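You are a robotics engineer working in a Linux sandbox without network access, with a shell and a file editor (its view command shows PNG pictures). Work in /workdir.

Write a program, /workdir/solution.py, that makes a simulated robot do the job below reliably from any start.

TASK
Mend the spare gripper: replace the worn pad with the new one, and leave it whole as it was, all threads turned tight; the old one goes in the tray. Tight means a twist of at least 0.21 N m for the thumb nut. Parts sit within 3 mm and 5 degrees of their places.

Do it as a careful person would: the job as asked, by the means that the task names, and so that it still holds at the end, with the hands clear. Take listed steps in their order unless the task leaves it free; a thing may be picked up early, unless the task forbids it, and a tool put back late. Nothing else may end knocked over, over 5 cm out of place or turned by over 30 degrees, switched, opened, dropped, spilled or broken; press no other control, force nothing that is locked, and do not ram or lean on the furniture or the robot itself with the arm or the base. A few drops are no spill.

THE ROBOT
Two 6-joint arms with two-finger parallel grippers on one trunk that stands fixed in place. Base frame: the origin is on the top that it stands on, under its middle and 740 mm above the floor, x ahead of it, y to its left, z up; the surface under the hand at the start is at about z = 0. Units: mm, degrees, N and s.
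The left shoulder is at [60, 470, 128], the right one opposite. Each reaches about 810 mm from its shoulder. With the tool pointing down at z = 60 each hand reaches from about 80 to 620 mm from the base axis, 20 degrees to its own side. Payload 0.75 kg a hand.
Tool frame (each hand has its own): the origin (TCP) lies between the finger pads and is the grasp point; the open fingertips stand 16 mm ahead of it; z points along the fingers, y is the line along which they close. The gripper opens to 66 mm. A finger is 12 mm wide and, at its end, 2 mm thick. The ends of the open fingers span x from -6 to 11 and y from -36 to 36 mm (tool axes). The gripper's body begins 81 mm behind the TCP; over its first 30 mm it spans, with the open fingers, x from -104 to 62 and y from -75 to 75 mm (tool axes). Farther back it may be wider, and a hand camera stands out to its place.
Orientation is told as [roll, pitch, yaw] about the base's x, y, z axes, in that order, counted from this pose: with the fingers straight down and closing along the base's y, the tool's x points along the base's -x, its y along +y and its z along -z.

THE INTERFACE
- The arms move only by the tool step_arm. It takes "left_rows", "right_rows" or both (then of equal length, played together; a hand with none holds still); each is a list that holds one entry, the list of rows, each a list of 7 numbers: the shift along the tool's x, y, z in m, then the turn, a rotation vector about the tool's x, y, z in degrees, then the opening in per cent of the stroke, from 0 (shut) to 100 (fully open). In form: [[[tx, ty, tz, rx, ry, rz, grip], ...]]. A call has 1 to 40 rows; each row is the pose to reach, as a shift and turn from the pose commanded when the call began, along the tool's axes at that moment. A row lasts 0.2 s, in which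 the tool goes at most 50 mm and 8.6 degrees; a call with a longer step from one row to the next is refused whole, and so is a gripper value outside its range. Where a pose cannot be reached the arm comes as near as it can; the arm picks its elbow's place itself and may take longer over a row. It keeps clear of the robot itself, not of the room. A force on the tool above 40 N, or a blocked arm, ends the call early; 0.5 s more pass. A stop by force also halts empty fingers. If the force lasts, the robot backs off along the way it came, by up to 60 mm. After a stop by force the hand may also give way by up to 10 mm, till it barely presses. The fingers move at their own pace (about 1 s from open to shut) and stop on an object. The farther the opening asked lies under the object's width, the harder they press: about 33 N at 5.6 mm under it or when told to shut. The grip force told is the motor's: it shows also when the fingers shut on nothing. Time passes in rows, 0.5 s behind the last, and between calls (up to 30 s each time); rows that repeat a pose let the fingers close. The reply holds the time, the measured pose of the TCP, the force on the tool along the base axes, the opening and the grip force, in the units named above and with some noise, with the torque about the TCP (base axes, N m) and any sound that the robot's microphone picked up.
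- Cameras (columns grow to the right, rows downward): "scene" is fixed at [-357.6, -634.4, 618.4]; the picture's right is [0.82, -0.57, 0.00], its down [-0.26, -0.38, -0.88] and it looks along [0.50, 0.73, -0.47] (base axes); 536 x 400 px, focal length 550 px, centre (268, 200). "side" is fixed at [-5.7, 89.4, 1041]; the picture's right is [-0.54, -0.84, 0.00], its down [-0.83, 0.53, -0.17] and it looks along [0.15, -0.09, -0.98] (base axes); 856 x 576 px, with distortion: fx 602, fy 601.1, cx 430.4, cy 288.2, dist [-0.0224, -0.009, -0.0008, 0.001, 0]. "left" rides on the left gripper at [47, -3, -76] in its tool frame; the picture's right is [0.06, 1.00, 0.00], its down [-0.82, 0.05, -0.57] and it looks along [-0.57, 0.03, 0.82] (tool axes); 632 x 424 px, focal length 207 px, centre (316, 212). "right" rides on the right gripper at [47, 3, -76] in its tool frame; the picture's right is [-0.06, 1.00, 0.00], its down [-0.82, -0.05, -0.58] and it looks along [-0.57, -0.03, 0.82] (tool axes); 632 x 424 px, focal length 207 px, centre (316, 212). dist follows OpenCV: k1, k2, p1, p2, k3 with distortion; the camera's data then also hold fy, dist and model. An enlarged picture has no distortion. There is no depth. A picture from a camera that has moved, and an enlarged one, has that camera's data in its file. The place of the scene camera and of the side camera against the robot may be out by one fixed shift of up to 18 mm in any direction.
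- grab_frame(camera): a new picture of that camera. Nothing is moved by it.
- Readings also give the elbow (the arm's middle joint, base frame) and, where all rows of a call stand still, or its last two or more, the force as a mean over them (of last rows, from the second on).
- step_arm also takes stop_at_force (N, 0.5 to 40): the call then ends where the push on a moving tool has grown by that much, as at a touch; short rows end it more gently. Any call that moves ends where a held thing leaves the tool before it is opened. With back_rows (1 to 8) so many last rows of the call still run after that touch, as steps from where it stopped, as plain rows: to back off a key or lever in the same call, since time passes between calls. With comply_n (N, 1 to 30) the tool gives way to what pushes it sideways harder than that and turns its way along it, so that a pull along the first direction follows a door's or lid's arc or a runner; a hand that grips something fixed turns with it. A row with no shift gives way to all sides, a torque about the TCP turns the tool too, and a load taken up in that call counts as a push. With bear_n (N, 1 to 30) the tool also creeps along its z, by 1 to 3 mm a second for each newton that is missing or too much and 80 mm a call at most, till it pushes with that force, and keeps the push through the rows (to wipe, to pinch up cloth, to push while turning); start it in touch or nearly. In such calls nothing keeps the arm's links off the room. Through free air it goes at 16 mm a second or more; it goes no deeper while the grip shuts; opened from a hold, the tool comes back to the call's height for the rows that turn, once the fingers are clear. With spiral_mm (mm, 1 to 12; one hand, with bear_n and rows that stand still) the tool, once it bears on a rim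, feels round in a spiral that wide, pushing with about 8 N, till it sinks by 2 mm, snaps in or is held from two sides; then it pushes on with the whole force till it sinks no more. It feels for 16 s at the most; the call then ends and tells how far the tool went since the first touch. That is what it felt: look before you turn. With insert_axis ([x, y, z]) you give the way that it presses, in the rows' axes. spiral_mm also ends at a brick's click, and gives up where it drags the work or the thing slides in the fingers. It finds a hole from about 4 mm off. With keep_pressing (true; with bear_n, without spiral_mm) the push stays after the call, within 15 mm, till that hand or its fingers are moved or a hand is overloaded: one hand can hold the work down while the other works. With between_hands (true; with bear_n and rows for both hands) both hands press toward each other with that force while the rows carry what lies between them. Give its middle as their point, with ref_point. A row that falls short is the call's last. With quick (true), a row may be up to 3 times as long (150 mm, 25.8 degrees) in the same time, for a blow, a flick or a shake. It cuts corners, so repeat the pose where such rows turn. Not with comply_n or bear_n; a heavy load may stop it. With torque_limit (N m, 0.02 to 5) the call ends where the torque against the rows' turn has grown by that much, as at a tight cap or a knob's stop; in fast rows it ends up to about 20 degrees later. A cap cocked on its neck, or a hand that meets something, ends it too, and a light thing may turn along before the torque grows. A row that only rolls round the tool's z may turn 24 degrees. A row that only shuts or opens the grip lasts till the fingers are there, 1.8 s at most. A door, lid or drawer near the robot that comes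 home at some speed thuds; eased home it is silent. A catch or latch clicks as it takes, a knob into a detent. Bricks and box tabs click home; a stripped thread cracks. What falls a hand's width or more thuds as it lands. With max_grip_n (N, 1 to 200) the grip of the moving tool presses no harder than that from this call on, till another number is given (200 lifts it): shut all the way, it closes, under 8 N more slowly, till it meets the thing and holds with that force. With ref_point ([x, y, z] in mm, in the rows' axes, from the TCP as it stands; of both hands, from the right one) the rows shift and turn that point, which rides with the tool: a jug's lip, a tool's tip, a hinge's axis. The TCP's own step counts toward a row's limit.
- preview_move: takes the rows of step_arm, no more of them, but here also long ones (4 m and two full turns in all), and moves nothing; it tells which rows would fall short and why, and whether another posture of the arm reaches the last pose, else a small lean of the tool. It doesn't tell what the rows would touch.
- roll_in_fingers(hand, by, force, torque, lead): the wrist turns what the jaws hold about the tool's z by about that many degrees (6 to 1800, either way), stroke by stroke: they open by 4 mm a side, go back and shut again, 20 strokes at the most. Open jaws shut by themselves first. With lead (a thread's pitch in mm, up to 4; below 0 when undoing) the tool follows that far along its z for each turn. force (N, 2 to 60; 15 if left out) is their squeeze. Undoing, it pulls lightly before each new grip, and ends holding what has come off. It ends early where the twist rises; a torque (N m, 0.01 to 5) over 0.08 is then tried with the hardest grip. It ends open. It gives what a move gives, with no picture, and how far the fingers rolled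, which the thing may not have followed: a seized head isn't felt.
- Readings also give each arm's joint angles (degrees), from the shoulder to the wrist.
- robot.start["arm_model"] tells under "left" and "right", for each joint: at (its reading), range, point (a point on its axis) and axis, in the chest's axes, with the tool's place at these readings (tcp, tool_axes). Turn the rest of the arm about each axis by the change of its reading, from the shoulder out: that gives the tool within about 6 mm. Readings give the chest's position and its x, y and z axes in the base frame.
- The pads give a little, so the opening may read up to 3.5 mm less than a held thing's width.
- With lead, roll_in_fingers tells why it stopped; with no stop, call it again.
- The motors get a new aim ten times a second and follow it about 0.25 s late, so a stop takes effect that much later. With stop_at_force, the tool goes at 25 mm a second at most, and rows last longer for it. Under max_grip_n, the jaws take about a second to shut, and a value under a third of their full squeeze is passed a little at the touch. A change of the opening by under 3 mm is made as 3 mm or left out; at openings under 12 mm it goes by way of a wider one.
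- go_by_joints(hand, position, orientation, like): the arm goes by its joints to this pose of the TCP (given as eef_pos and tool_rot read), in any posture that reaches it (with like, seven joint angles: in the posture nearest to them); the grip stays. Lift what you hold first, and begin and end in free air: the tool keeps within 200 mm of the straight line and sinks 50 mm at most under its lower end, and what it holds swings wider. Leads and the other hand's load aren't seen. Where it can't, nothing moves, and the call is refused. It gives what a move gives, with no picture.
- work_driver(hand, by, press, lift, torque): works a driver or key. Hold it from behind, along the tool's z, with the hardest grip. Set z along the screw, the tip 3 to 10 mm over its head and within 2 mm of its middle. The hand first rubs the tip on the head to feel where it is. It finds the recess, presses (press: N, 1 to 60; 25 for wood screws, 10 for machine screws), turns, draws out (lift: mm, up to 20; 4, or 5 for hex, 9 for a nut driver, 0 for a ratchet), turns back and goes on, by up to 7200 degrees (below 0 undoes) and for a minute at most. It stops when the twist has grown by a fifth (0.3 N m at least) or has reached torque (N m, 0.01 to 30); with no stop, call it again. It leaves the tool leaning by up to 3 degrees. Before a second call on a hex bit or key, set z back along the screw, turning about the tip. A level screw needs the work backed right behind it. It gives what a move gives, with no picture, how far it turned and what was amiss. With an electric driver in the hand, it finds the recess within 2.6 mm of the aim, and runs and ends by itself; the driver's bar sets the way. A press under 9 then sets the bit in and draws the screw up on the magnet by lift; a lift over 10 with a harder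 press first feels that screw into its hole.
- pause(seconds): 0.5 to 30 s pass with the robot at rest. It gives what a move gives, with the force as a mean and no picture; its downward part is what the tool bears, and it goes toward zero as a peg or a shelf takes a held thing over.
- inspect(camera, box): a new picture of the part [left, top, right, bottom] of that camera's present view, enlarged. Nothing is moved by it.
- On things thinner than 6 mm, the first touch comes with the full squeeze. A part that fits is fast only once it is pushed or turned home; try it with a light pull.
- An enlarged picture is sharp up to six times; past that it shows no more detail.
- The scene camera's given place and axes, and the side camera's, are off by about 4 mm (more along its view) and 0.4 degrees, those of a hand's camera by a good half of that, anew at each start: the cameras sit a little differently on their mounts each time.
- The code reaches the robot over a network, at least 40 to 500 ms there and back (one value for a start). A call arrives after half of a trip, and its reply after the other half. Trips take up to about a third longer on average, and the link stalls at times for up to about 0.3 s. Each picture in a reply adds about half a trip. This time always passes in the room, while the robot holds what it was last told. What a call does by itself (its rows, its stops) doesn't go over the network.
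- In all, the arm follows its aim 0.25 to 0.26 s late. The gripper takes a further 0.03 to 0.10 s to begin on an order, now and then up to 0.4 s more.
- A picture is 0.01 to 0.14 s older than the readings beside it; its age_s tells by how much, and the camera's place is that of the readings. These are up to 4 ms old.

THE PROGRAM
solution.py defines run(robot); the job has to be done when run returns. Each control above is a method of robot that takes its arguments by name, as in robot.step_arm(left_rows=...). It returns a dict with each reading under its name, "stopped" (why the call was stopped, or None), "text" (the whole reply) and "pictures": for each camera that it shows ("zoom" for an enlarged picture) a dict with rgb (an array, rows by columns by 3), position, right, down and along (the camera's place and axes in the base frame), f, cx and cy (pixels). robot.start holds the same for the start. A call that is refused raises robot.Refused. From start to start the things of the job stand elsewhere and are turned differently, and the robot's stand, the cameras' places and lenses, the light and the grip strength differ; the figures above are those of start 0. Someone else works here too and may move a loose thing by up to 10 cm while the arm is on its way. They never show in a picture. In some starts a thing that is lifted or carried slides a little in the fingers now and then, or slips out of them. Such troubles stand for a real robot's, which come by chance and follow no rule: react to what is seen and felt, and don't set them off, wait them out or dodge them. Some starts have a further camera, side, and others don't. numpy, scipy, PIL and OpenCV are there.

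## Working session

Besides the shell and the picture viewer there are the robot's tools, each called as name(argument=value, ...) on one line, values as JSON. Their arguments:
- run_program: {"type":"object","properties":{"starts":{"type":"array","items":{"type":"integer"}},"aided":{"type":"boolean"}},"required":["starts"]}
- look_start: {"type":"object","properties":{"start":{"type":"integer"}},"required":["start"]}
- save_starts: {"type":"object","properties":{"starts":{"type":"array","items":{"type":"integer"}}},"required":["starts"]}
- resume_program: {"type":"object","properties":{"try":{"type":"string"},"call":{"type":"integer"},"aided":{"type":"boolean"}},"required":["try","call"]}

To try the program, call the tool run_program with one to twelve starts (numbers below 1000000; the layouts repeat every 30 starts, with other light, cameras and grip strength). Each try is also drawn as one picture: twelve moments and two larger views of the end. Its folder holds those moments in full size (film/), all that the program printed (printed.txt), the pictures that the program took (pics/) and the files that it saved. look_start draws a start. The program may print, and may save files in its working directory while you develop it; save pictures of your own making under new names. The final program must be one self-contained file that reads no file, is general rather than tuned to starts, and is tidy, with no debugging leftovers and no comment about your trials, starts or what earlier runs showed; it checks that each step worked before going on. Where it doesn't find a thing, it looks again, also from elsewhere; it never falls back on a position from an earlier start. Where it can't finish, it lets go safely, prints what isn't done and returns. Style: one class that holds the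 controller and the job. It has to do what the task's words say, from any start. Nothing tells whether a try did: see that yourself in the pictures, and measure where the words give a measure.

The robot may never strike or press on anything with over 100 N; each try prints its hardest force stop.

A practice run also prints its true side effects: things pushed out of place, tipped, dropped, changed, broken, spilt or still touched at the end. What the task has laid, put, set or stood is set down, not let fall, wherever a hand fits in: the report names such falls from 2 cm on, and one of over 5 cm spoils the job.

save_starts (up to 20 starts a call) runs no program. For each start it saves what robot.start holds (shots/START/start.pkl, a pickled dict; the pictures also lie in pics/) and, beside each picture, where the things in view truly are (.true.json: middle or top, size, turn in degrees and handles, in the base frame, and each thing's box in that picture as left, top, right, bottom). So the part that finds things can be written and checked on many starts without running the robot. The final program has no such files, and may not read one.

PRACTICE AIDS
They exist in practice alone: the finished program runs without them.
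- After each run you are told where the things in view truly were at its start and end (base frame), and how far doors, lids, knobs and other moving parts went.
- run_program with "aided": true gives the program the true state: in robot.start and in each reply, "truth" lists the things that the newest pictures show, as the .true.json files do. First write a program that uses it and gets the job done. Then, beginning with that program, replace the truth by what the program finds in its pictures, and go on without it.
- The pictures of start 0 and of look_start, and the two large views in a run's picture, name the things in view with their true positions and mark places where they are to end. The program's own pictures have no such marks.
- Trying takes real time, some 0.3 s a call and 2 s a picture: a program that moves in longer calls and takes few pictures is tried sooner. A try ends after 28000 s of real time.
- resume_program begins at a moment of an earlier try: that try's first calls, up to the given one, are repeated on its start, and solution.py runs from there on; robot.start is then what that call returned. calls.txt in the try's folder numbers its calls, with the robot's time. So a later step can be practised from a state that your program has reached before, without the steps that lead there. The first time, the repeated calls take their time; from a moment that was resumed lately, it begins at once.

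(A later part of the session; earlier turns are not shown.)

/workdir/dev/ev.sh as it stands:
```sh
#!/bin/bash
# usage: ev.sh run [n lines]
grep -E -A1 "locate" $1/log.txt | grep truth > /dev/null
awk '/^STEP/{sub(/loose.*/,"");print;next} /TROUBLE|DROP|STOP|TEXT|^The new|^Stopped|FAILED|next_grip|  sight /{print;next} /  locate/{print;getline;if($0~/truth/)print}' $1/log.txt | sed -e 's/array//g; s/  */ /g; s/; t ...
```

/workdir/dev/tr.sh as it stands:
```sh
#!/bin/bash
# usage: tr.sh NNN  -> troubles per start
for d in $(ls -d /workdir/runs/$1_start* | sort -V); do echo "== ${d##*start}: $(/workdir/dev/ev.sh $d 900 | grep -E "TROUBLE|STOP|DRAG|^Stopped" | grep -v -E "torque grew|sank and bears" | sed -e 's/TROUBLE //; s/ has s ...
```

run_program(starts=[124,125,126,127,128,129,130,131,132,133,134,135], aided=true)

```text
start 124: the program ran to its end; ended at 756 s after 416 calls; force stops 0; side effects: none; picture: runs/045_start124/film.png
truly, at the start (base frame, mm): finger pad middle [270.0, 24.0, 88.0], turned 90.0 degrees; pad keeper middle [270.0, 62.0, 93.0], turned 90.0 degrees; new pad middle [192.0, 228.0, 26.0], turned 147.0 degrees; pad keeper middle [270.0, -122.0, 93.0], turned -90.0 degrees; thumb nut middle [270.0, 68.0, 107.0], turned -90.0 degrees; thumb nut middle [270.0, -128.0, 107.0], turned -90.0 degrees; worn pad middle [270.0, -84.0, 88.0], turned -90.0 degrees; scrap tray top [176.0, -271.0, 4.0], turned -88.0 degrees; leaflet middle [525.0, -97.0, 133.0], turned -87.0 degrees; tray middle [176.0, -271.0, 15.0], turned -88.0 degrees
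truly, at the end (base frame, mm): finger pad middle [270.0, 24.0, 88.0], turned 90.0 degrees; pad keeper middle [270.0, 62.0, 93.0], turned 90.0 degrees; new pad middle [270.0, -85.0, 88.0], turned -90.0 degrees; pad keeper middle [270.0, -122.0, 93.0], turned -90.0 degrees; thumb nut middle [270.0, 68.0, 107.0], turned -90.0 degrees; thumb nut middle [270.0, -128.0, 107.0], turned 147.0 degrees; worn pad middle [181.0, -271.0, 30.0], turned 2.0 degrees; scrap tray top [176.0, -271.0, 4.0], turned -88.0 degrees; tray middle [176.0, -271.0, 15.0], turned -88.0 degrees; leaflet middle [525.0, -97.0, 133.0], turned -87.0 degrees
The new pad is in, the nut is tight (0.34 N m) and the worn pad is in the tray.

start 125: the program ran to its end; ended at 2854 s after 901 calls; force stops 0; side effects: grip pad worn was dropped, not set down; picture: runs/045_start125/film.png
truly, at the start (base frame, mm): finger pad middle [270.0, -26.0, 88.0], turned 90.0 degrees; pad keeper middle [270.0, 12.0, 93.0], turned 90.0 degrees; new pad middle [285.0, 124.0, 26.0], turned -126.0 degrees; pad keeper middle [270.0, -172.0, 93.0], turned -90.0 degrees; thumb nut middle [270.0, 18.0, 107.0], turned -90.0 degrees; thumb nut middle [270.0, -178.0, 107.0], turned -90.0 degrees; worn pad middle [270.0, -134.0, 88.0], turned -90.0 degrees; scrap tray top [225.0, -344.0, 4.0], turned -124.0 degrees; leaflet middle [474.0, -183.0, 133.0], turned -93.0 degrees; tray middle [225.0, -344.0, 15.0], turned -124.0 degrees
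truly, at the end (base frame, mm): finger pad middle [270.0, -26.0, 88.0], turned 90.0 degrees; pad keeper middle [270.0, 12.0, 93.0], turned 90.0 degrees; new pad middle [285.0, 124.0, 26.0], turned -126.0 degrees; pad keeper middle [139.0, -185.0, 5.0], turned -90.0 degrees; thumb nut middle [270.0, 18.0, 107.0], turned -36.0 degrees; thumb nut middle [139.0, -264.0, 9.0], turned 125.0 degrees; worn pad middle [354.0, -19.0, 14.0], turned -99.0 degrees; scrap tray top [225.0, -344.0, 4.0], turned -124.0 degrees; leaflet middle [478.0, -182.0, 133.0], turned -94.0 degrees; tray middle [225.0, -344.0, 15.0], turned -124.0 degrees
Stopped: too long

start 126: the program ran to its end; ended at 1680 s after 752 calls; force stops 0; side effects: none; picture: runs/045_start126/film.png
truly, at the start (base frame, mm): finger pad middle [170.0, 74.0, 88.0], turned 90.0 degrees; pad keeper middle [170.0, 112.0, 93.0], turned 90.0 degrees; new pad middle [165.0, 240.0, 26.0], turned -92.0 degrees; pad keeper middle [170.0, -72.0, 93.0], turned -90.0 degrees; thumb nut middle [170.0, 118.0, 107.0], turned -90.0 degrees; thumb nut middle [170.0, -78.0, 107.0], turned -90.0 degrees; worn pad middle [170.0, -34.0, 88.0], turned -90.0 degrees; scrap tray top [74.0, -249.0, 4.0], turned -60.0 degrees; leaflet middle [400.0, 33.0, 133.0], turned -100.0 degrees; tray middle [74.0, -249.0, 15.0], turned -60.0 degrees; work gloves middle [502.0, 459.0, 13.0], turned -102.0 degrees
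truly, at the end (base frame, mm): finger pad middle [170.0, 74.0, 88.0], turned 90.0 degrees; pad keeper middle [170.0, 112.0, 93.0], turned 90.0 degrees; new pad middle [170.0, -35.0, 88.0], turned -90.0 degrees; pad keeper middle [170.0, -72.0, 93.0], turned -90.0 degrees; thumb nut middle [170.0, 118.0, 107.0], turned -90.0 degrees; thumb nut middle [170.0, -78.0, 107.0], turned -137.0 degrees; worn pad middle [79.0, -246.0, 30.0], turned 30.0 degrees; scrap tray top [74.0, -249.0, 4.0], turned -60.0 degrees; tray middle [74.0, -249.0, 15.0], turned -60.0 degrees; leaflet middle [400.0, 33.0, 133.0], turned -100.0 degrees; work gloves middle [502.0, 459.0, 13.0], turned -102.0 degrees
The new pad is in, the nut is tight (0.32 N m) and the worn pad is in the tray.

start 127: the program ran to its end; ended at 724 s after 397 calls; force stops 0; side effects: none; picture: runs/045_start127/film.png
truly, at the start (base frame, mm): finger pad middle [220.0, 24.0, 88.0], turned 90.0 degrees; pad keeper middle [220.0, 62.0, 93.0], turned 90.0 degrees; new pad middle [143.0, 205.0, 26.0], turned -153.0 degrees; pad keeper middle [220.0, -122.0, 93.0], turned -90.0 degrees; thumb nut middle [220.0, 68.0, 107.0], turned -90.0 degrees; thumb nut middle [220.0, -128.0, 107.0], turned -90.0 degrees; worn pad middle [220.0, -84.0, 88.0], turned -90.0 degrees; scrap tray top [228.0, -307.0, 4.0], turned -93.0 degrees; leaflet middle [448.0, -55.0, 133.0], turned -88.0 degrees; tray middle [228.0, -307.0, 15.0], turned -93.0 degrees
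truly, at the end (base frame, mm): finger pad middle [220.0, 24.0, 88.0], turned 90.0 degrees; pad keeper middle [220.0, 62.0, 93.0], turned 90.0 degrees; new pad middle [220.0, -84.0, 88.0], turned -91.0 degrees; pad keeper middle [220.0, -122.0, 93.0], turned -90.0 degrees; thumb nut middle [220.0, 68.0, 107.0], turned -90.0 degrees; thumb nut middle [220.0, -128.0, 107.0], turned 23.0 degrees; worn pad middle [231.0, -308.0, 30.0], turned -2.0 degrees; scrap tray top [228.0, -307.0, 4.0], turned -93.0 degrees; tray middle [228.0, -307.0, 15.0], turned -93.0 degrees; leaflet middle [448.0, -55.0, 133.0], turned -88.0 degrees
The new pad is in, the nut is tight (0.34 N m) and the worn pad is in the tray.

start 128: the program ran to its end; ended at 1205 s after 562 calls; force stops 0; side effects: none; picture: runs/045_start128/film.png
truly, at the start (base frame, mm): finger pad middle [170.0, 74.0, 88.0], turned 90.0 degrees; pad keeper middle [170.0, 112.0, 93.0], turned 90.0 degrees; new pad middle [16.0, 321.0, 26.0], turned 97.0 degrees; pad keeper middle [170.0, -72.0, 93.0], turned -90.0 degrees; thumb nut middle [170.0, 118.0, 107.0], turned -90.0 degrees; thumb nut middle [170.0, -78.0, 107.0], turned -90.0 degrees; worn pad middle [170.0, -34.0, 88.0], turned -90.0 degrees; scrap tray top [56.0, -265.0, 4.0], turned -102.0 degrees; work gloves middle [502.0, 459.0, 13.0], turned -102.0 degrees; leaflet middle [451.0, -54.0, 133.0], turned -93.0 degrees
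truly, at the end (base frame, mm): finger pad middle [170.0, 74.0, 88.0], turned 90.0 degrees; pad keeper middle [170.0, 112.0, 93.0], turned 90.0 degrees; new pad middle [170.0, -34.0, 88.0], turned -90.0 degrees; pad keeper middle [170.0, -72.0, 93.0], turned -90.0 degrees; thumb nut middle [170.0, 118.0, 107.0], turned -90.0 degrees; thumb nut middle [170.0, -78.0, 107.0], turned -21.0 degrees; worn pad middle [63.0, -266.0, 30.0], turned -13.0 degrees; scrap tray top [56.0, -265.0, 4.0], turned -102.0 degrees; tray middle [56.0, -265.0, 15.0], turned -102.0 degrees; leaflet middle [451.0, -54.0, 133.0], turned -93.0 degrees; work gloves middle [502.0, 459.0, 13.0], turned -102.0 degrees
The new pad is in, the nut is tight (0.33 N m) and the worn pad is in the tray.

start 129: the program ran to its end; ended at 922 s after 448 calls; force stops 0; side effects: none; picture: runs/045_start129/film.png
truly, at the start (base frame, mm): finger pad middle [270.0, 24.0, 88.0], turned 90.0 degrees; pad keeper middle [270.0, 62.0, 93.0], turned 90.0 degrees; new pad middle [150.0, -66.0, 26.0], turned -10.0 degrees; pad keeper middle [270.0, -122.0, 93.0], turned -90.0 degrees; thumb nut middle [270.0, 68.0, 107.0], turned -90.0 degrees; thumb nut middle [270.0, -128.0, 107.0], turned -90.0 degrees; worn pad middle [270.0, -84.0, 88.0], turned -90.0 degrees; scrap tray top [222.0, -309.0, 4.0], turned -77.0 degrees; leaflet middle [486.0, -115.0, 133.0], turned -81.0 degrees; tray middle [222.0, -309.0, 15.0], turned -77.0 degrees
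truly, at the end (base frame, mm): finger pad middle [270.0, 24.0, 88.0], turned 90.0 degrees; pad keeper middle [270.0, 62.0, 93.0], turned 90.0 degrees; new pad middle [270.0, -85.0, 88.0], turned -90.0 degrees; pad keeper middle [270.0, -122.0, 93.0], turned -90.0 degrees; thumb nut middle [270.0, 68.0, 107.0], turned -90.0 degrees; thumb nut middle [270.0, -128.0, 107.0], turned -127.0 degrees; worn pad middle [230.0, -312.0, 24.0], turned -77.0 degrees; scrap tray top [222.0, -309.0, 4.0], turned -77.0 degrees; tray middle [222.0, -309.0, 15.0], turned -77.0 degrees; leaflet middle [486.0, -115.0, 133.0], turned -81.0 degrees
The new pad is in, the nut is tight (0.33 N m) and the worn pad is in the tray.

start 130: the program ran to its end; ended at 590 s after 329 calls; force stops 0; side effects: none; picture: runs/045_start130/film.png
truly, at the start (base frame, mm): finger pad middle [220.0, 74.0, 88.0], turned 90.0 degrees; pad keeper middle [220.0, 112.0, 93.0], turned 90.0 degrees; new pad middle [124.0, 178.0, 26.0], turned -94.0 degrees; pad keeper middle [220.0, -72.0, 93.0], turned -90.0 degrees; thumb nut middle [220.0, 118.0, 107.0], turned -90.0 degrees; thumb nut middle [220.0, -78.0, 107.0], turned -90.0 degrees; worn pad middle [220.0, -34.0, 88.0], turned -90.0 degrees; scrap tray top [122.0, -177.0, 4.0], turned -56.0 degrees; leaflet middle [453.0, -9.0, 133.0], turned -92.0 degrees; tray middle [122.0, -177.0, 15.0], turned -56.0 degrees; work gloves middle [552.0, 459.0, 13.0], turned -102.0 degrees
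truly, at the end (base frame, mm): finger pad middle [220.0, 74.0, 88.0], turned 90.0 degrees; pad keeper middle [220.0, 112.0, 93.0], turned 90.0 degrees; new pad middle [220.0, -35.0, 88.0], turned -90.0 degrees; pad keeper middle [220.0, -72.0, 93.0], turned -90.0 degrees; thumb nut middle [220.0, 118.0, 107.0], turned -90.0 degrees; thumb nut middle [220.0, -78.0, 107.0], turned -54.0 degrees; worn pad middle [119.0, -180.0, 30.0], turned 30.0 degrees; scrap tray top [113.0, -183.0, 4.0], turned -60.0 degrees; tray middle [113.0, -183.0, 15.0], turned -60.0 degrees
The new pad is in, the nut is tight (0.32 N m) and the worn pad is in the tray.

start 131: the program ran to its end; ended at 941 s after 483 calls; force stops 0; side effects: none; picture: runs/045_start131/film.png
truly, at the start (base frame, mm): finger pad middle [320.0, 74.0, 88.0], turned 90.0 degrees; pad keeper middle [320.0, 112.0, 93.0], turned 90.0 degrees; new pad middle [116.0, 183.0, 26.0], turned -141.0 degrees; pad keeper middle [320.0, -72.0, 93.0], turned -90.0 degrees; thumb nut middle [320.0, 118.0, 107.0], turned -90.0 degrees; thumb nut middle [320.0, -78.0, 107.0], turned -90.0 degrees; worn pad middle [320.0, -34.0, 88.0], turned -90.0 degrees; scrap tray top [320.0, -236.0, 4.0], turned -90.0 degrees; tray middle [320.0, -236.0, 15.0], turned -90.0 degrees; leaflet middle [594.0, -39.0, 133.0], turned -79.0 degrees
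truly, at the end (base frame, mm): finger pad middle [320.0, 74.0, 88.0], turned 90.0 degrees; pad keeper middle [320.0, 112.0, 93.0], turned 90.0 degrees; new pad middle [320.0, -35.0, 88.0], turned -90.0 degrees; pad keeper middle [319.0, -72.0, 93.0], turned -89.0 degrees; thumb nut middle [320.0, 118.0, 107.0], turned -90.0 degrees; thumb nut middle [320.0, -78.0, 107.0], turned -175.0 degrees; worn pad middle [324.0, -237.0, 30.0], turned 0.0 degrees; scrap tray top [320.0, -236.0, 4.0], turned -90.0 degrees; tray middle [320.0, -236.0, 15.0], turned -90.0 degrees
The new pad is in, the nut is tight (0.32 N m) and the worn pad is in the tray.

start 132: the program ran to its end; ended at 742 s after 423 calls; force stops 0; side effects: none; picture: runs/045_start132/film.png
truly, at the start (base frame, mm): finger pad middle [270.0, 124.0, 88.0], turned 90.0 degrees; pad keeper middle [270.0, 162.0, 93.0], turned 90.0 degrees; new pad middle [140.0, 55.0, 26.0], turned 31.0 degrees; pad keeper middle [270.0, -22.0, 93.0], turned -90.0 degrees; thumb nut middle [270.0, 168.0, 107.0], turned -90.0 degrees; thumb nut middle [270.0, -28.0, 107.0], turned -90.0 degrees; worn pad middle [270.0, 16.0, 88.0], turned -90.0 degrees; scrap tray top [279.0, -213.0, 4.0], turned -107.0 degrees; leaflet middle [496.0, -54.0, 133.0], turned -86.0 degrees; tray middle [279.0, -213.0, 15.0], turned -107.0 degrees
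truly, at the end (base frame, mm): finger pad middle [270.0, 124.0, 88.0], turned 90.0 degrees; pad keeper middle [270.0, 162.0, 93.0], turned 90.0 degrees; new pad middle [270.0, 16.0, 88.0], turned -90.0 degrees; pad keeper middle [270.0, -22.0, 93.0], turned -90.0 degrees; thumb nut middle [270.0, 168.0, 107.0], turned -90.0 degrees; thumb nut middle [270.0, -28.0, 107.0], turned 104.0 degrees; worn pad middle [284.0, -209.0, 30.0], turned -17.0 degrees; scrap tray top [279.0, -213.0, 4.0], turned -107.0 degrees; tray middle [279.0, -213.0, 15.0], turned -107.0 degrees
The new pad is in, the nut is tight (0.33 N m) and the worn pad is in the tray.

start 133: the program ran to its end; ended at 716 s after 383 calls; force stops 0; side effects: none; picture: runs/045_start133/film.png
truly, at the start (base frame, mm): finger pad middle [270.0, 124.0, 88.0], turned 90.0 degrees; pad keeper middle [270.0, 162.0, 93.0], turned 90.0 degrees; new pad middle [108.0, 55.0, 26.0], turned -121.0 degrees; pad keeper middle [270.0, -22.0, 93.0], turned -90.0 degrees; thumb nut middle [270.0, 168.0, 107.0], turned -90.0 degrees; thumb nut middle [270.0, -28.0, 107.0], turned -90.0 degrees; worn pad middle [270.0, 16.0, 88.0], turned -90.0 degrees; scrap tray top [236.0, -203.0, 4.0], turned -60.0 degrees; leaflet middle [511.0, -21.0, 133.0], turned -93.0 degrees; tray middle [236.0, -203.0, 15.0], turned -60.0 degrees
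truly, at the end (base frame, mm): finger pad middle [270.0, 124.0, 88.0], turned 90.0 degrees; pad keeper middle [270.0, 162.0, 93.0], turned 90.0 degrees; new pad middle [270.0, 16.0, 88.0], turned -90.0 degrees; pad keeper middle [270.0, -22.0, 93.0], turned -90.0 degrees; thumb nut middle [270.0, 168.0, 107.0], turned -90.0 degrees; thumb nut middle [270.0, -28.0, 107.0], turned -59.0 degrees; worn pad middle [241.0, -198.0, 30.0], turned 29.0 degrees; scrap tray top [236.0, -203.0, 4.0], turned -60.0 degrees; tray middle [236.0, -203.0, 15.0], turned -60.0 degrees
The new pad is in, the nut is tight (0.32 N m) and the worn pad is in the tray.

start 134: the program ran to its end; ended at 886 s after 437 calls; force stops 0; side effects: none; picture: runs/045_start134/film.png
truly, at the start (base frame, mm): finger pad middle [220.0, 124.0, 88.0], turned 90.0 degrees; pad keeper middle [220.0, 162.0, 93.0], turned 90.0 degrees; new pad middle [260.0, 379.0, 26.0], turned 164.0 degrees; pad keeper middle [220.0, -22.0, 93.0], turned -90.0 degrees; thumb nut middle [220.0, 168.0, 107.0], turned -90.0 degrees; thumb nut middle [220.0, -28.0, 107.0], turned -90.0 degrees; worn pad middle [220.0, 16.0, 88.0], turned -90.0 degrees; scrap tray top [139.0, -194.0, 4.0], turned -65.0 degrees; work gloves middle [552.0, 509.0, 13.0], turned -102.0 degrees; leaflet middle [464.0, 77.0, 133.0], turned -82.0 degrees; tray middle [139.0, -194.0, 15.0], turned -65.0 degrees
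truly, at the end (base frame, mm): finger pad middle [220.0, 124.0, 88.0], turned 90.0 degrees; pad keeper middle [220.0, 162.0, 93.0], turned 90.0 degrees; new pad middle [220.0, 16.0, 88.0], turned -90.0 degrees; pad keeper middle [220.0, -22.0, 93.0], turned -91.0 degrees; thumb nut middle [220.0, 168.0, 107.0], turned -90.0 degrees; thumb nut middle [220.0, -28.0, 107.0], turned -142.0 degrees; worn pad middle [147.0, -192.0, 30.0], turned 25.0 degrees; scrap tray top [139.0, -194.0, 4.0], turned -65.0 degrees; tray middle [139.0, -194.0, 15.0], turned -65.0 degrees; leaflet middle [464.0, 77.0, 133.0], turned -82.0 degrees
The new pad is in, the nut is tight (0.37 N m) and the worn pad is in the tray.

start 135: the program ran to its end; ended at 831 s after 420 calls; force stops 0; side effects: none; picture: runs/045_start135/film.png
truly, at the start (base frame, mm): finger pad middle [270.0, 124.0, 88.0], turned 90.0 degrees; pad keeper middle [270.0, 162.0, 93.0], turned 90.0 degrees; new pad middle [147.0, 136.0, 26.0], turned -134.0 degrees; pad keeper middle [270.0, -22.0, 93.0], turned -90.0 degrees; thumb nut middle [270.0, 168.0, 107.0], turned -90.0 degrees; thumb nut middle [270.0, -28.0, 107.0], turned -90.0 degrees; worn pad middle [270.0, 16.0, 88.0], turned -90.0 degrees; scrap tray top [155.0, -194.0, 4.0], turned -119.0 degrees; tray middle [155.0, -194.0, 15.0], turned -119.0 degrees; leaflet middle [572.0, 40.0, 133.0], turned -79.0 degrees; work gloves middle [602.0, 509.0, 13.0], turned -102.0 degrees
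truly, at the end (base frame, mm): finger pad middle [270.0, 124.0, 88.0], turned 90.0 degrees; pad keeper middle [270.0, 162.0, 93.0], turned 90.0 degrees; new pad middle [270.0, 15.0, 88.0], turned -90.0 degrees; pad keeper middle [270.0, -22.0, 93.0], turned -90.0 degrees; thumb nut middle [270.0, 168.0, 107.0], turned -90.0 degrees; thumb nut middle [270.0, -28.0, 107.0], turned 133.0 degrees; worn pad middle [159.0, -197.0, 30.0], turned -29.0 degrees; scrap tray top [155.0, -194.0, 4.0], turned -119.0 degrees; tray middle [155.0, -194.0, 15.0], turned -119.0 degrees
The new pad is in, the nut is tight (0.30 N m) and the worn pad is in the tray.
```

```bash
cd /workdir && dev/tr.sh 045 420; grep -v "^STEP\|checkpoint t\|Trying" runs/045_start125/log.txt | cut -c1-200 | sed -n 30,170p
```

```text
== 124: 79 nut DROP;275 nut DROP; 
== 125: 114 worn pad DROP;drag worn pad right; STOP 157 it did not get where it was sent [-4.2, -9.3, 4.6];drag worn pad right;drag worn pad left; STOP 221 it did not get where it was sent [0.3, -6.3, 4.5];drag worn pad left; STOP 247 it did not get where it was sent [6.3, -9.1, 5.1];drag worn pad left; STOP 269 force [-3.1, 4.3, -0.4]; STOP 270 it did not get where it was sent [-0.1, -2.1, 6.4];drag worn pad left; STOP 294  
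== 126: 85 nut DROP;115 keeper DROP;164 new pad SLIP;195 new pad DROP;220 new pad DROP;drag new pad left;drag nut right; STOP 426 force [-0.5, -1.0, 0.4];drag nut right; STOP 446 force [-1.3, 0.2, 1.0];drag nut right; STOP 466 force [-0.1, -0.9, 2.1];480 nut lies where neither hand can take it;drag nut right; STOP 499 force [-0.4, 0.0, 0.0]; 
== 127: 111 worn pad DROP; STOP 188 it did not get where it was sent [-0.4, 0.8, -1.9];188 left arm was stopped: it did not get where it was sent;260 nut DROP;313 nut has not taken the thread; 
== 128: 90 nut SLIP;209 keeper SLIP;316 right hand has no clear way to [ 166. -220. 70.];321 nut DROP;391 nut DROP;463 nut DROP; 
== 129: 97 keeper DROP;144 worn pad DROP;174 worn pad DROP; STOP 208 force [0.6, 0.5, -1.6];237 new pad DROP; 
== 130: 97 keeper DROP; 
== 131: 157 new pad DROP;184 new pad DROP;216 new pad DROP;246 new pad DROP;324 keeper SLIP; 
== 132: 87 fingers did not close on the keeper;156 new pad DROP;222 keeper DROP;301 nut DROP; 
== 133: 80 nut DROP;154 new pad SLIP;180 new pad DROP; 
== 134: 99 keeper DROP;244 nut DROP;271 nut DROP;295 nut SLIP;320 nut DROP; 
== 135: 92 keeper DROP;165 new pad DROP;190 new pad DROP;213 new pad DROP; 
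  settle 3 [ 0.06 -0.57  0.17 -0.15  0.04 -0.01]
  turn -300 rise 2.08 F [-1.1, -2.0, 1.1] M -0.04 g 28.8 32.9
  settle 0 [ 0.38 -1.23 -0.33 -0.36 -0.04  0.  ]
  turn -300 rise 3.12 F [0.5, 0.9, -0.4] M -0.02 g 28.8 33.3
  settle 0 [ 0.97 -0.93 -0.49 -0.35  0.06 -0.  ]
  turn -300 rise 4.16 F [2.4, 0.1, 2.3] M -0.05 g 28.8 33.0
  settle 0 [-0.41 -1.4  -0.5  -0.63  0.28 -0.  ]
  turn -300 rise 5.19 F [1.7, -0.7, 1.8] M -0.03 g 28.6 32.7
  settle 1 [ 0.44 -0.61 -0.27 -0.65  0.09 -0.2 ]
  turn -300 rise 6.23 F [-1.0, -1.0, 2.4] M -0.06 g 28.8 32.8
  free? False [[3.3, 3.2, -18.2], [0.3, -0.2, 1.2]]
  settle 0 [-0.05 -0.06 -0.39 -0.45  0.06 -0.  ]
  turn -300 rise 7.27 F [-1.5, -2.0, 3.8] M -0.08 g 28.8 32.6
  free? False [[2.1, 3.3, -18.6], [-0.3, -0.5, 1.3]]
  settle 0 [-0.38  0.14 -0.05 -0.45  0.16 -0.  ]
  turn -300 rise 8.00 F [-0.8, -2.0, 0.6] M -0.03 g 28.8 33.4
  free? True [[-0.8, -2.0, 0.6], [-0.2, 0.4, -2.8]]
=== checkpoint s03 67 t 126.4 real 168
  fit 18 share 0.93 moved [-0.59 -0.11  0.31 -0.01  0.48  0.  ] at [ 141.45 -261.09   65.68] yaw -84.3 tilt 0.1
  holes nut 0.98 0.26 tilt 0 
  held True nut [0.22 3.39 7.76] tool z in part [ 0.    0.02 -1.  ] open 28.8
     truth nut [138.0, -265.0, 74.0] 125.0 1 mine-true [3.48 3.91 0.68] yaw 60.7 tilt 0.1
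  sink 3 [ 0.79 -1.02 -1.66 -0.5   0.09  0.19] over floor 10.4 F [-2.4, -1.7, 10.1]
  lower 4 [-2.8   1.22 -0.42  0.45  0.26  0.07] F [-2.4, -1.7, 10.1] None
=== checkpoint s04 77 t 142.7 real 190
  fit 19 share 0.90 moved [ 0.2   0.23  0.09 -0.1   0.03 -0.03] at [ 272.43 -173.33    0.14] yaw 0.1 tilt 0.1
  fit 20 share 0.90 moved [-0.18 -0.01 -0.28 -0.18  0.01 -0.03] at [ 272.21 -173.64   -0.04] yaw 0.1 tilt 0.3
  zero right [-0.06  0.01 -0.09  1.51 -1.49 -0.28] rig [ 272.35 -173.11] 0.16
  settle 0 [-0.02 -0.76 -1.5  -0.2  -0.16  0.18]
  settle 4 [-0.44 -0.64  0.72 -0.08 -0.13 -0.15]
  fit 21 share 0.95 moved [ 0.1   0.68 -1.03 -0.46 -0.03 -0.11] at [ 273.41 -172.29  125.64] yaw 0.2 tilt 0.9
  holes keeper 0.68 0.05 tilt 1 
  held True keeper [-0.11  6.47  3.91] tool z in part [-0.    0.01 -1.  ] open 35.2
     truth keeper [271.0, -172.0, 132.0] -90.0 0 mine-true [ 2.39  5.79 -1.45] yaw 0.2 tilt 0.9
=== checkpoint s05 90 t 166.3 real 219
  fit 22 share 0.95 moved [-0.04 -0.    0.13 -0.47 -0.11 -0.1 ] at [ 141.12 -186.07   64.94] yaw -0.1 tilt 0.7
  holes keeper 0.65 0.05 tilt 1 
  held True keeper [-0.07  6.47  3.77] tool z in part [-0.    0.02 -1.  ] open 35.2
     truth keeper [138.0, -185.0, 71.0] -90.0 1 mine-true [ 3.09  4.97 -1.1 ] yaw -0.1 tilt 0.7
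  sink 4 [ 1.04 -1.18 -3.15 -0.6  -0.21  0.2 ] over floor 9.1 F [-0.2, -1.0, 4.1]
  lower 5 [-1.84  0.54  0.92  0.79  0.59 -0.41] F [-0.2, -1.0, 4.1] None
=== checkpoint s06 101 t 183.7 real 241
  fit 23 share 0.87 moved [ 0.33 -0.38 -0.08  0.1   0.06 -0.06] at [ 272.54 -173.33   -0.13] yaw 0.1 tilt 0.1
  fit 24 share 0.85 moved [-0.08 -0.08 -0.12  0.02 -0.    0.01] at [ 272.48 -173.38   -0.26] yaw 0.1 tilt 0.1
  zero right [-0.01 -0.01 -0.07  1.48 -1.46 -0.15] rig [ 272.11 -173.34] 0.08
  settle 0 [ 0.24 -0.2  -0.32  0.12  0.02  0.03]
  settle 2 [-0.22  0.05 -1.12  0.03  0.05  0.06]
  fit 25 share 0.81 moved [ 0.03 -0.03  0.16  0.04  0.04 -0.41] at [ 272.04 -124.2   100.07] yaw -0.2 tilt 0.3
  fit 26 share 0.83 moved [ 0.03  0.03  3.99 -0.12  0.01 -0.42] at [ 272.05 -124.23   99.9 ] yaw -0.2 tilt 0.4
  fit 27 share 0.60 moved [ 0.05 -0.12 -1.23 -0.38  0.03  0.09] at [ 272.06 -124.53   90.69] yaw 0.3 tilt 0.7
  fit 28 share 0.55 moved [ 0.02 -0.05 -0.13  0.23  0.1  -0.16] at [ 272.   -124.11   87.78] yaw 0.1 tilt 0.2
  fit 29 share 0.52 moved [ 0.02 -0.03  0.09  0.64  0.14 -0.08] at [ 271.98 -123.86   84.  ] yaw 0.2 tilt 0.4
  fit 30 share 0.79 moved [ 0.03 -0.08 -3.7   0.18  0.05 -0.4 ] at [ 272.04 -124.17  100.21] yaw -0.1 tilt 0.2
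  fit 31 share 0.51 moved [ 0.04  0.03 -0.08 -0.52 -0.24  0.3 ] at [ 272.21 -124.46  107.83] yaw 0.6 tilt 0.8
  fit 32 share 0.73 moved [-0.34 -0.67  0.48 -2.06  1.74  0.8 ] at [ 270.71 -126.05  100.45] yaw 1.1 tilt 3.0
  held True worn pad [-0.03  0.28 32.84] tool z in part [ 0.  0. -1.] open 39.0
     truth worn pad [270.0, -135.0, 126.0] -90.0 0 mine-true [ 2.1   4.46 -0.05] yaw -0.2 tilt 0.4
=== checkpoint s07 112 t 201.7 real 275
DROP worn pad [ 270.32 -132.67  187.4 ]
TROUBLE 114 the worn pad has slipped (let fall)
=== checkpoint s08 115 t 208.7 real 283
  fit 33 share 0.65 moved [-0.  0. -0.  0.  0.  0.] at [369.38 -79.69  31.02] yaw 16.4 tilt 115.4
  make_out 0.55
  locate worn pad [357.15 -62.2   25.  ] (array([361.84, -59.32,  18.48]), 'yaw 16.4 tilt 115.4') 24 [0.61, 0.52, 0.51, 0.49] cpu 29 fit 33
     truth worn pad [360.0, -66.0, 14.0] -71.0 115 mine-true [ 2.07  5.67 -0.01] yaw -2.6 tilt 115.4
=== checkpoint s09 126 t 225.3 real 360
  next_grip worn pad right DRAG 0s yaw -141 tilt 115 (array([369.38,  -9.69,  31.02]), 'tilt 115')
  fit 34 share 0.86 moved [ 0.66 -0.19 -0.05  0.21 -0.2   0.38] at [362.5  -59.51  18.43] yaw 0.4 tilt 0.3
  fit refine 0.68
  fit 35 share 0.90 moved [ 1.14  0.37 -0.37  0.    0.01  4.9 ] at [362.36 -59.59  18.26] yaw 4.9 tilt 0.0
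  fit refine 0.70
  fit 36 share 0.57 moved [ 0.39  0.99 -0.57 -0.   -0.    0.91] at [362.31 -58.54  20.43] yaw 0.9 tilt 0.0
  fit refine 0.42
  fit 37 share 0.58 moved [ 0.4   0.95 -0.52 -0.   -0.    0.92] at [362.88 -60.5   20.48] yaw 0.9 tilt 0.0
  fit refine 0.42
  fit 38 share 0.48 moved [ 1.44 -0.01  0.64 -0.    0.   -2.48] at [362.67 -60.39  19.27] yaw -2.5 tilt 0.0
  fit refine 0.35
  fit 39 share 0.58 moved [ 2.14  1.37  0.48  0.   -0.    1.1 ] at [360.95 -59.67  12.48] yaw 1.1 tilt 0.0
  fit refine 0.40
  fit 40 share 0.43 moved [ 0.13  0.49 -0.18  0.    0.   -3.64] at [359.03 -60.73  11.82] yaw -3.6 tilt 0.0
  fit refine 0.30
  sight right worn pad (array([370.13, -79.88,  30.92]), 'yaw 17.3 tilt 115.3')
     truth worn pad [360.0, -66.0, 14.0] -71.0 115 mine-true [ 2.76  5.5  -0.07] yaw -1.7 tilt 115.3
  next_grip worn pad right DRAG 0s yaw -140 tilt 115 (array([370.13,  -9.88,  30.92]), 'tilt 115')
  sink 5 [-0.57  0.6  -2.11  0.    0.3   0.  ] over floor 10.7 F [-2.5, -1.7, 4.2]
  lower 6 [ 1.13 -0.9  -0.7   0.02 -0.48  0.17] F [-2.5, -1.7, 4.2] None
=== checkpoint s10 139 t 272.3 real 405
  fit 41 share 0.60 moved [-0. -0.  0. -0.  0.  0.] at [366.98 -71.24  30.87] yaw 15.2 tilt 115.4
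  make_out 0.54
  locate worn pad [360.52 -52.85  25.  ] (array([360.41, -50.52,  18.36]), 'yaw 15.2 tilt 115.4') 24 [0.6, 0.52, 0.47, 0.46] cpu 30 fit 41
     truth worn pad [359.0, -57.0, 14.0] -73.0 115 mine-true [ 1.65  5.48 -0.14] yaw -1.8 tilt 115.4
=== checkpoint s11 150 t 291.6 real 472
  next_grip worn pad right DRAG 1s yaw -112 tilt 115 (array([366.98,  -1.24,  30.87]), 'tilt 115')
  fit 42 share 0.76 moved [ 0.03 -0.27 -0.49 -0.02 -0.25  0.09] at [360.45 -50.79  17.87] yaw 0.1 tilt 0.2
  fit refine 0.65
  fit 43 share 0.72 moved [ 0.19 -0.05 -0.7  -0.   -0.02  2.1 ] at [360.48 -50.88  17.92] yaw 2.1 tilt 0.0
  fit refine 0.62
  fit 44 share 0.74 moved [-0.21  0.08 -0.5  -0.    0.01  1.66] at [360.74 -51.74  20.5 ] yaw 1.7 tilt 0.0
  fit refine 0.59
  fit 45 share 0.74 moved [-0.27 -0.01 -0.5  -0.    0.01  1.66] at [361.31 -53.66  20.5 ] yaw 1.7 tilt 0.0
  fit refine 0.59
  fit 46 share 0.63 moved [ 0.09  0.63 -0.56 -0.01  0.02  1.8 ] at [360.38 -50.98  18.07] yaw 1.8 tilt 0.0
  fit refine 0.49
  fit 47 share 0.60 moved [ 0.99  1.31 -3.44 -0.    0.03  1.95] at [360.17 -51.31   8.56] yaw 2.0 tilt 0.0
  fit refine 0.45
  fit 48 share 0.69 moved [ 1.29  1.   -2.88 -0.02  0.02  1.64] at [360.39 -51.93   9.12] yaw 1.6 tilt 0.0
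  fit refine 0.50
  sight right worn pad (array([366.99, -71.5 ,  30.42]), 'yaw 15.8 tilt 115.5')
     truth worn pad [359.0, -57.0, 14.0] -73.0 115 mine-true [ 1.7   5.21 -0.62] yaw -1.2 tilt 115.5
  next_grip worn pad right DRAG 1s yaw -112 tilt 115 (array([366.99,  -1.5 ,  30.42]), 'tilt 115')
  sink 0 [0. 0. 0. 0. 0. 0.] over floor 12.0 F [0.7, 0.1, 5.1]
  lower 1 [ 0.71 -2.34 -1.98 -0.08  0.13  0.56] F [0.7, 0.1, 5.1] None
  STOP 157 it did not get where it was sent [-4.2, -9.3, 4.6]
=== checkpoint s12 158 t 335.6 real 515
  fit 49 share 0.72 moved [-0. -0. -0. -0.  0.  0.] at [363.22 -60.29  31.02] yaw 14.0 tilt 115.0
  make_out 0.60
  locate worn pad [358.47 -42.23  25.  ] (array([357.84, -39.16,  18.63]), 'yaw 14.0 tilt 115.0') 24 [0.62, 0.6, 0.47, 0.44] cpu 33 fit 49
     truth worn pad [356.0, -45.0, 14.0] -76.0 115 mine-true [2.08 4.87 0.13] yaw 0.0 tilt 115.0
=== checkpoint s13 169 t 355.1 real 642
  next_grip worn pad right DRAG 1s yaw -149 tilt 115 (array([372.27, -26.48,  31.02]), 'tilt 115')
  fit 50 share 0.87 moved [ 0.43 -0.34 -0.47 -0.09  0.18  0.16] at [358.27 -39.5   18.16] yaw 0.2 tilt 0.2
  fit refine 0.73
  fit 51 share 0.85 moved [ 1.44 -0.07 -0.46 -0.01  0.02 -0.67] at [358.23 -39.52  18.17] yaw -0.7 tilt 0.0
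  fit refine 0.72
  fit 52 share 0.58 moved [ 2.07 -0.15  2.14 -0.   -0.   -0.93] at [359.83 -40.66  23.14] yaw -0.9 tilt 0.0
  fit refine 0.45
  fit 53 share 0.57 moved [ 2.02 -0.11  2.15 -0.   -0.   -0.93] at [359.34 -38.72  23.15] yaw -0.9 tilt 0.0
  fit refine 0.44
  fit 54 share 0.44 moved [ 0.07  0.59 -0.51  0.    0.01  2.6 ] at [356.92 -40.23  18.12] yaw 2.6 tilt 0.0
  fit refine 0.34
  fit 55 share 0.57 moved [-0.64  0.22  0.62 -0.01 -0.   -3.06] at [353.76 -40.2   12.62] yaw -3.1 tilt 0.0
  fit refine 0.42
  fit 56 share 0.51 moved [-0.67 -2.17 -1.4  -0.01  0.   -1.14] at [353.78 -42.69  10.6 ] yaw -1.1 tilt 0.0
  fit refine 0.36
  sight right worn pad (array([363.74, -60.6 ,  30.56]), 'yaw 13.8 tilt 115.1')
     truth worn pad [356.0, -45.0, 14.0] -76.0 115 mine-true [ 2.5   4.53 -0.34] yaw -0.2 tilt 115.1
  next_grip worn pad right DRAG 1s yaw -149 tilt 115 (array([372.8 , -26.79,  30.56]), 'tilt 115')
  sink 1 [ 0.11  0.13  0.01  0.1  -0.   -0.  ] over floor 11.0 F [-1.2, -2.3, 4.1]
  lower 2 [ 0.56 -0.91 -0.98 -0.28  0.06 -0.07] F [-1.2, -2.3, 4.1] None
=== checkpoint s14 178 t 399.1 real 681
  fit 57 share 0.61 moved [ 0. -0.  0. -0. -0. -0.] at [362.66 -53.05  31.27] yaw 11.5 tilt 115.0
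```

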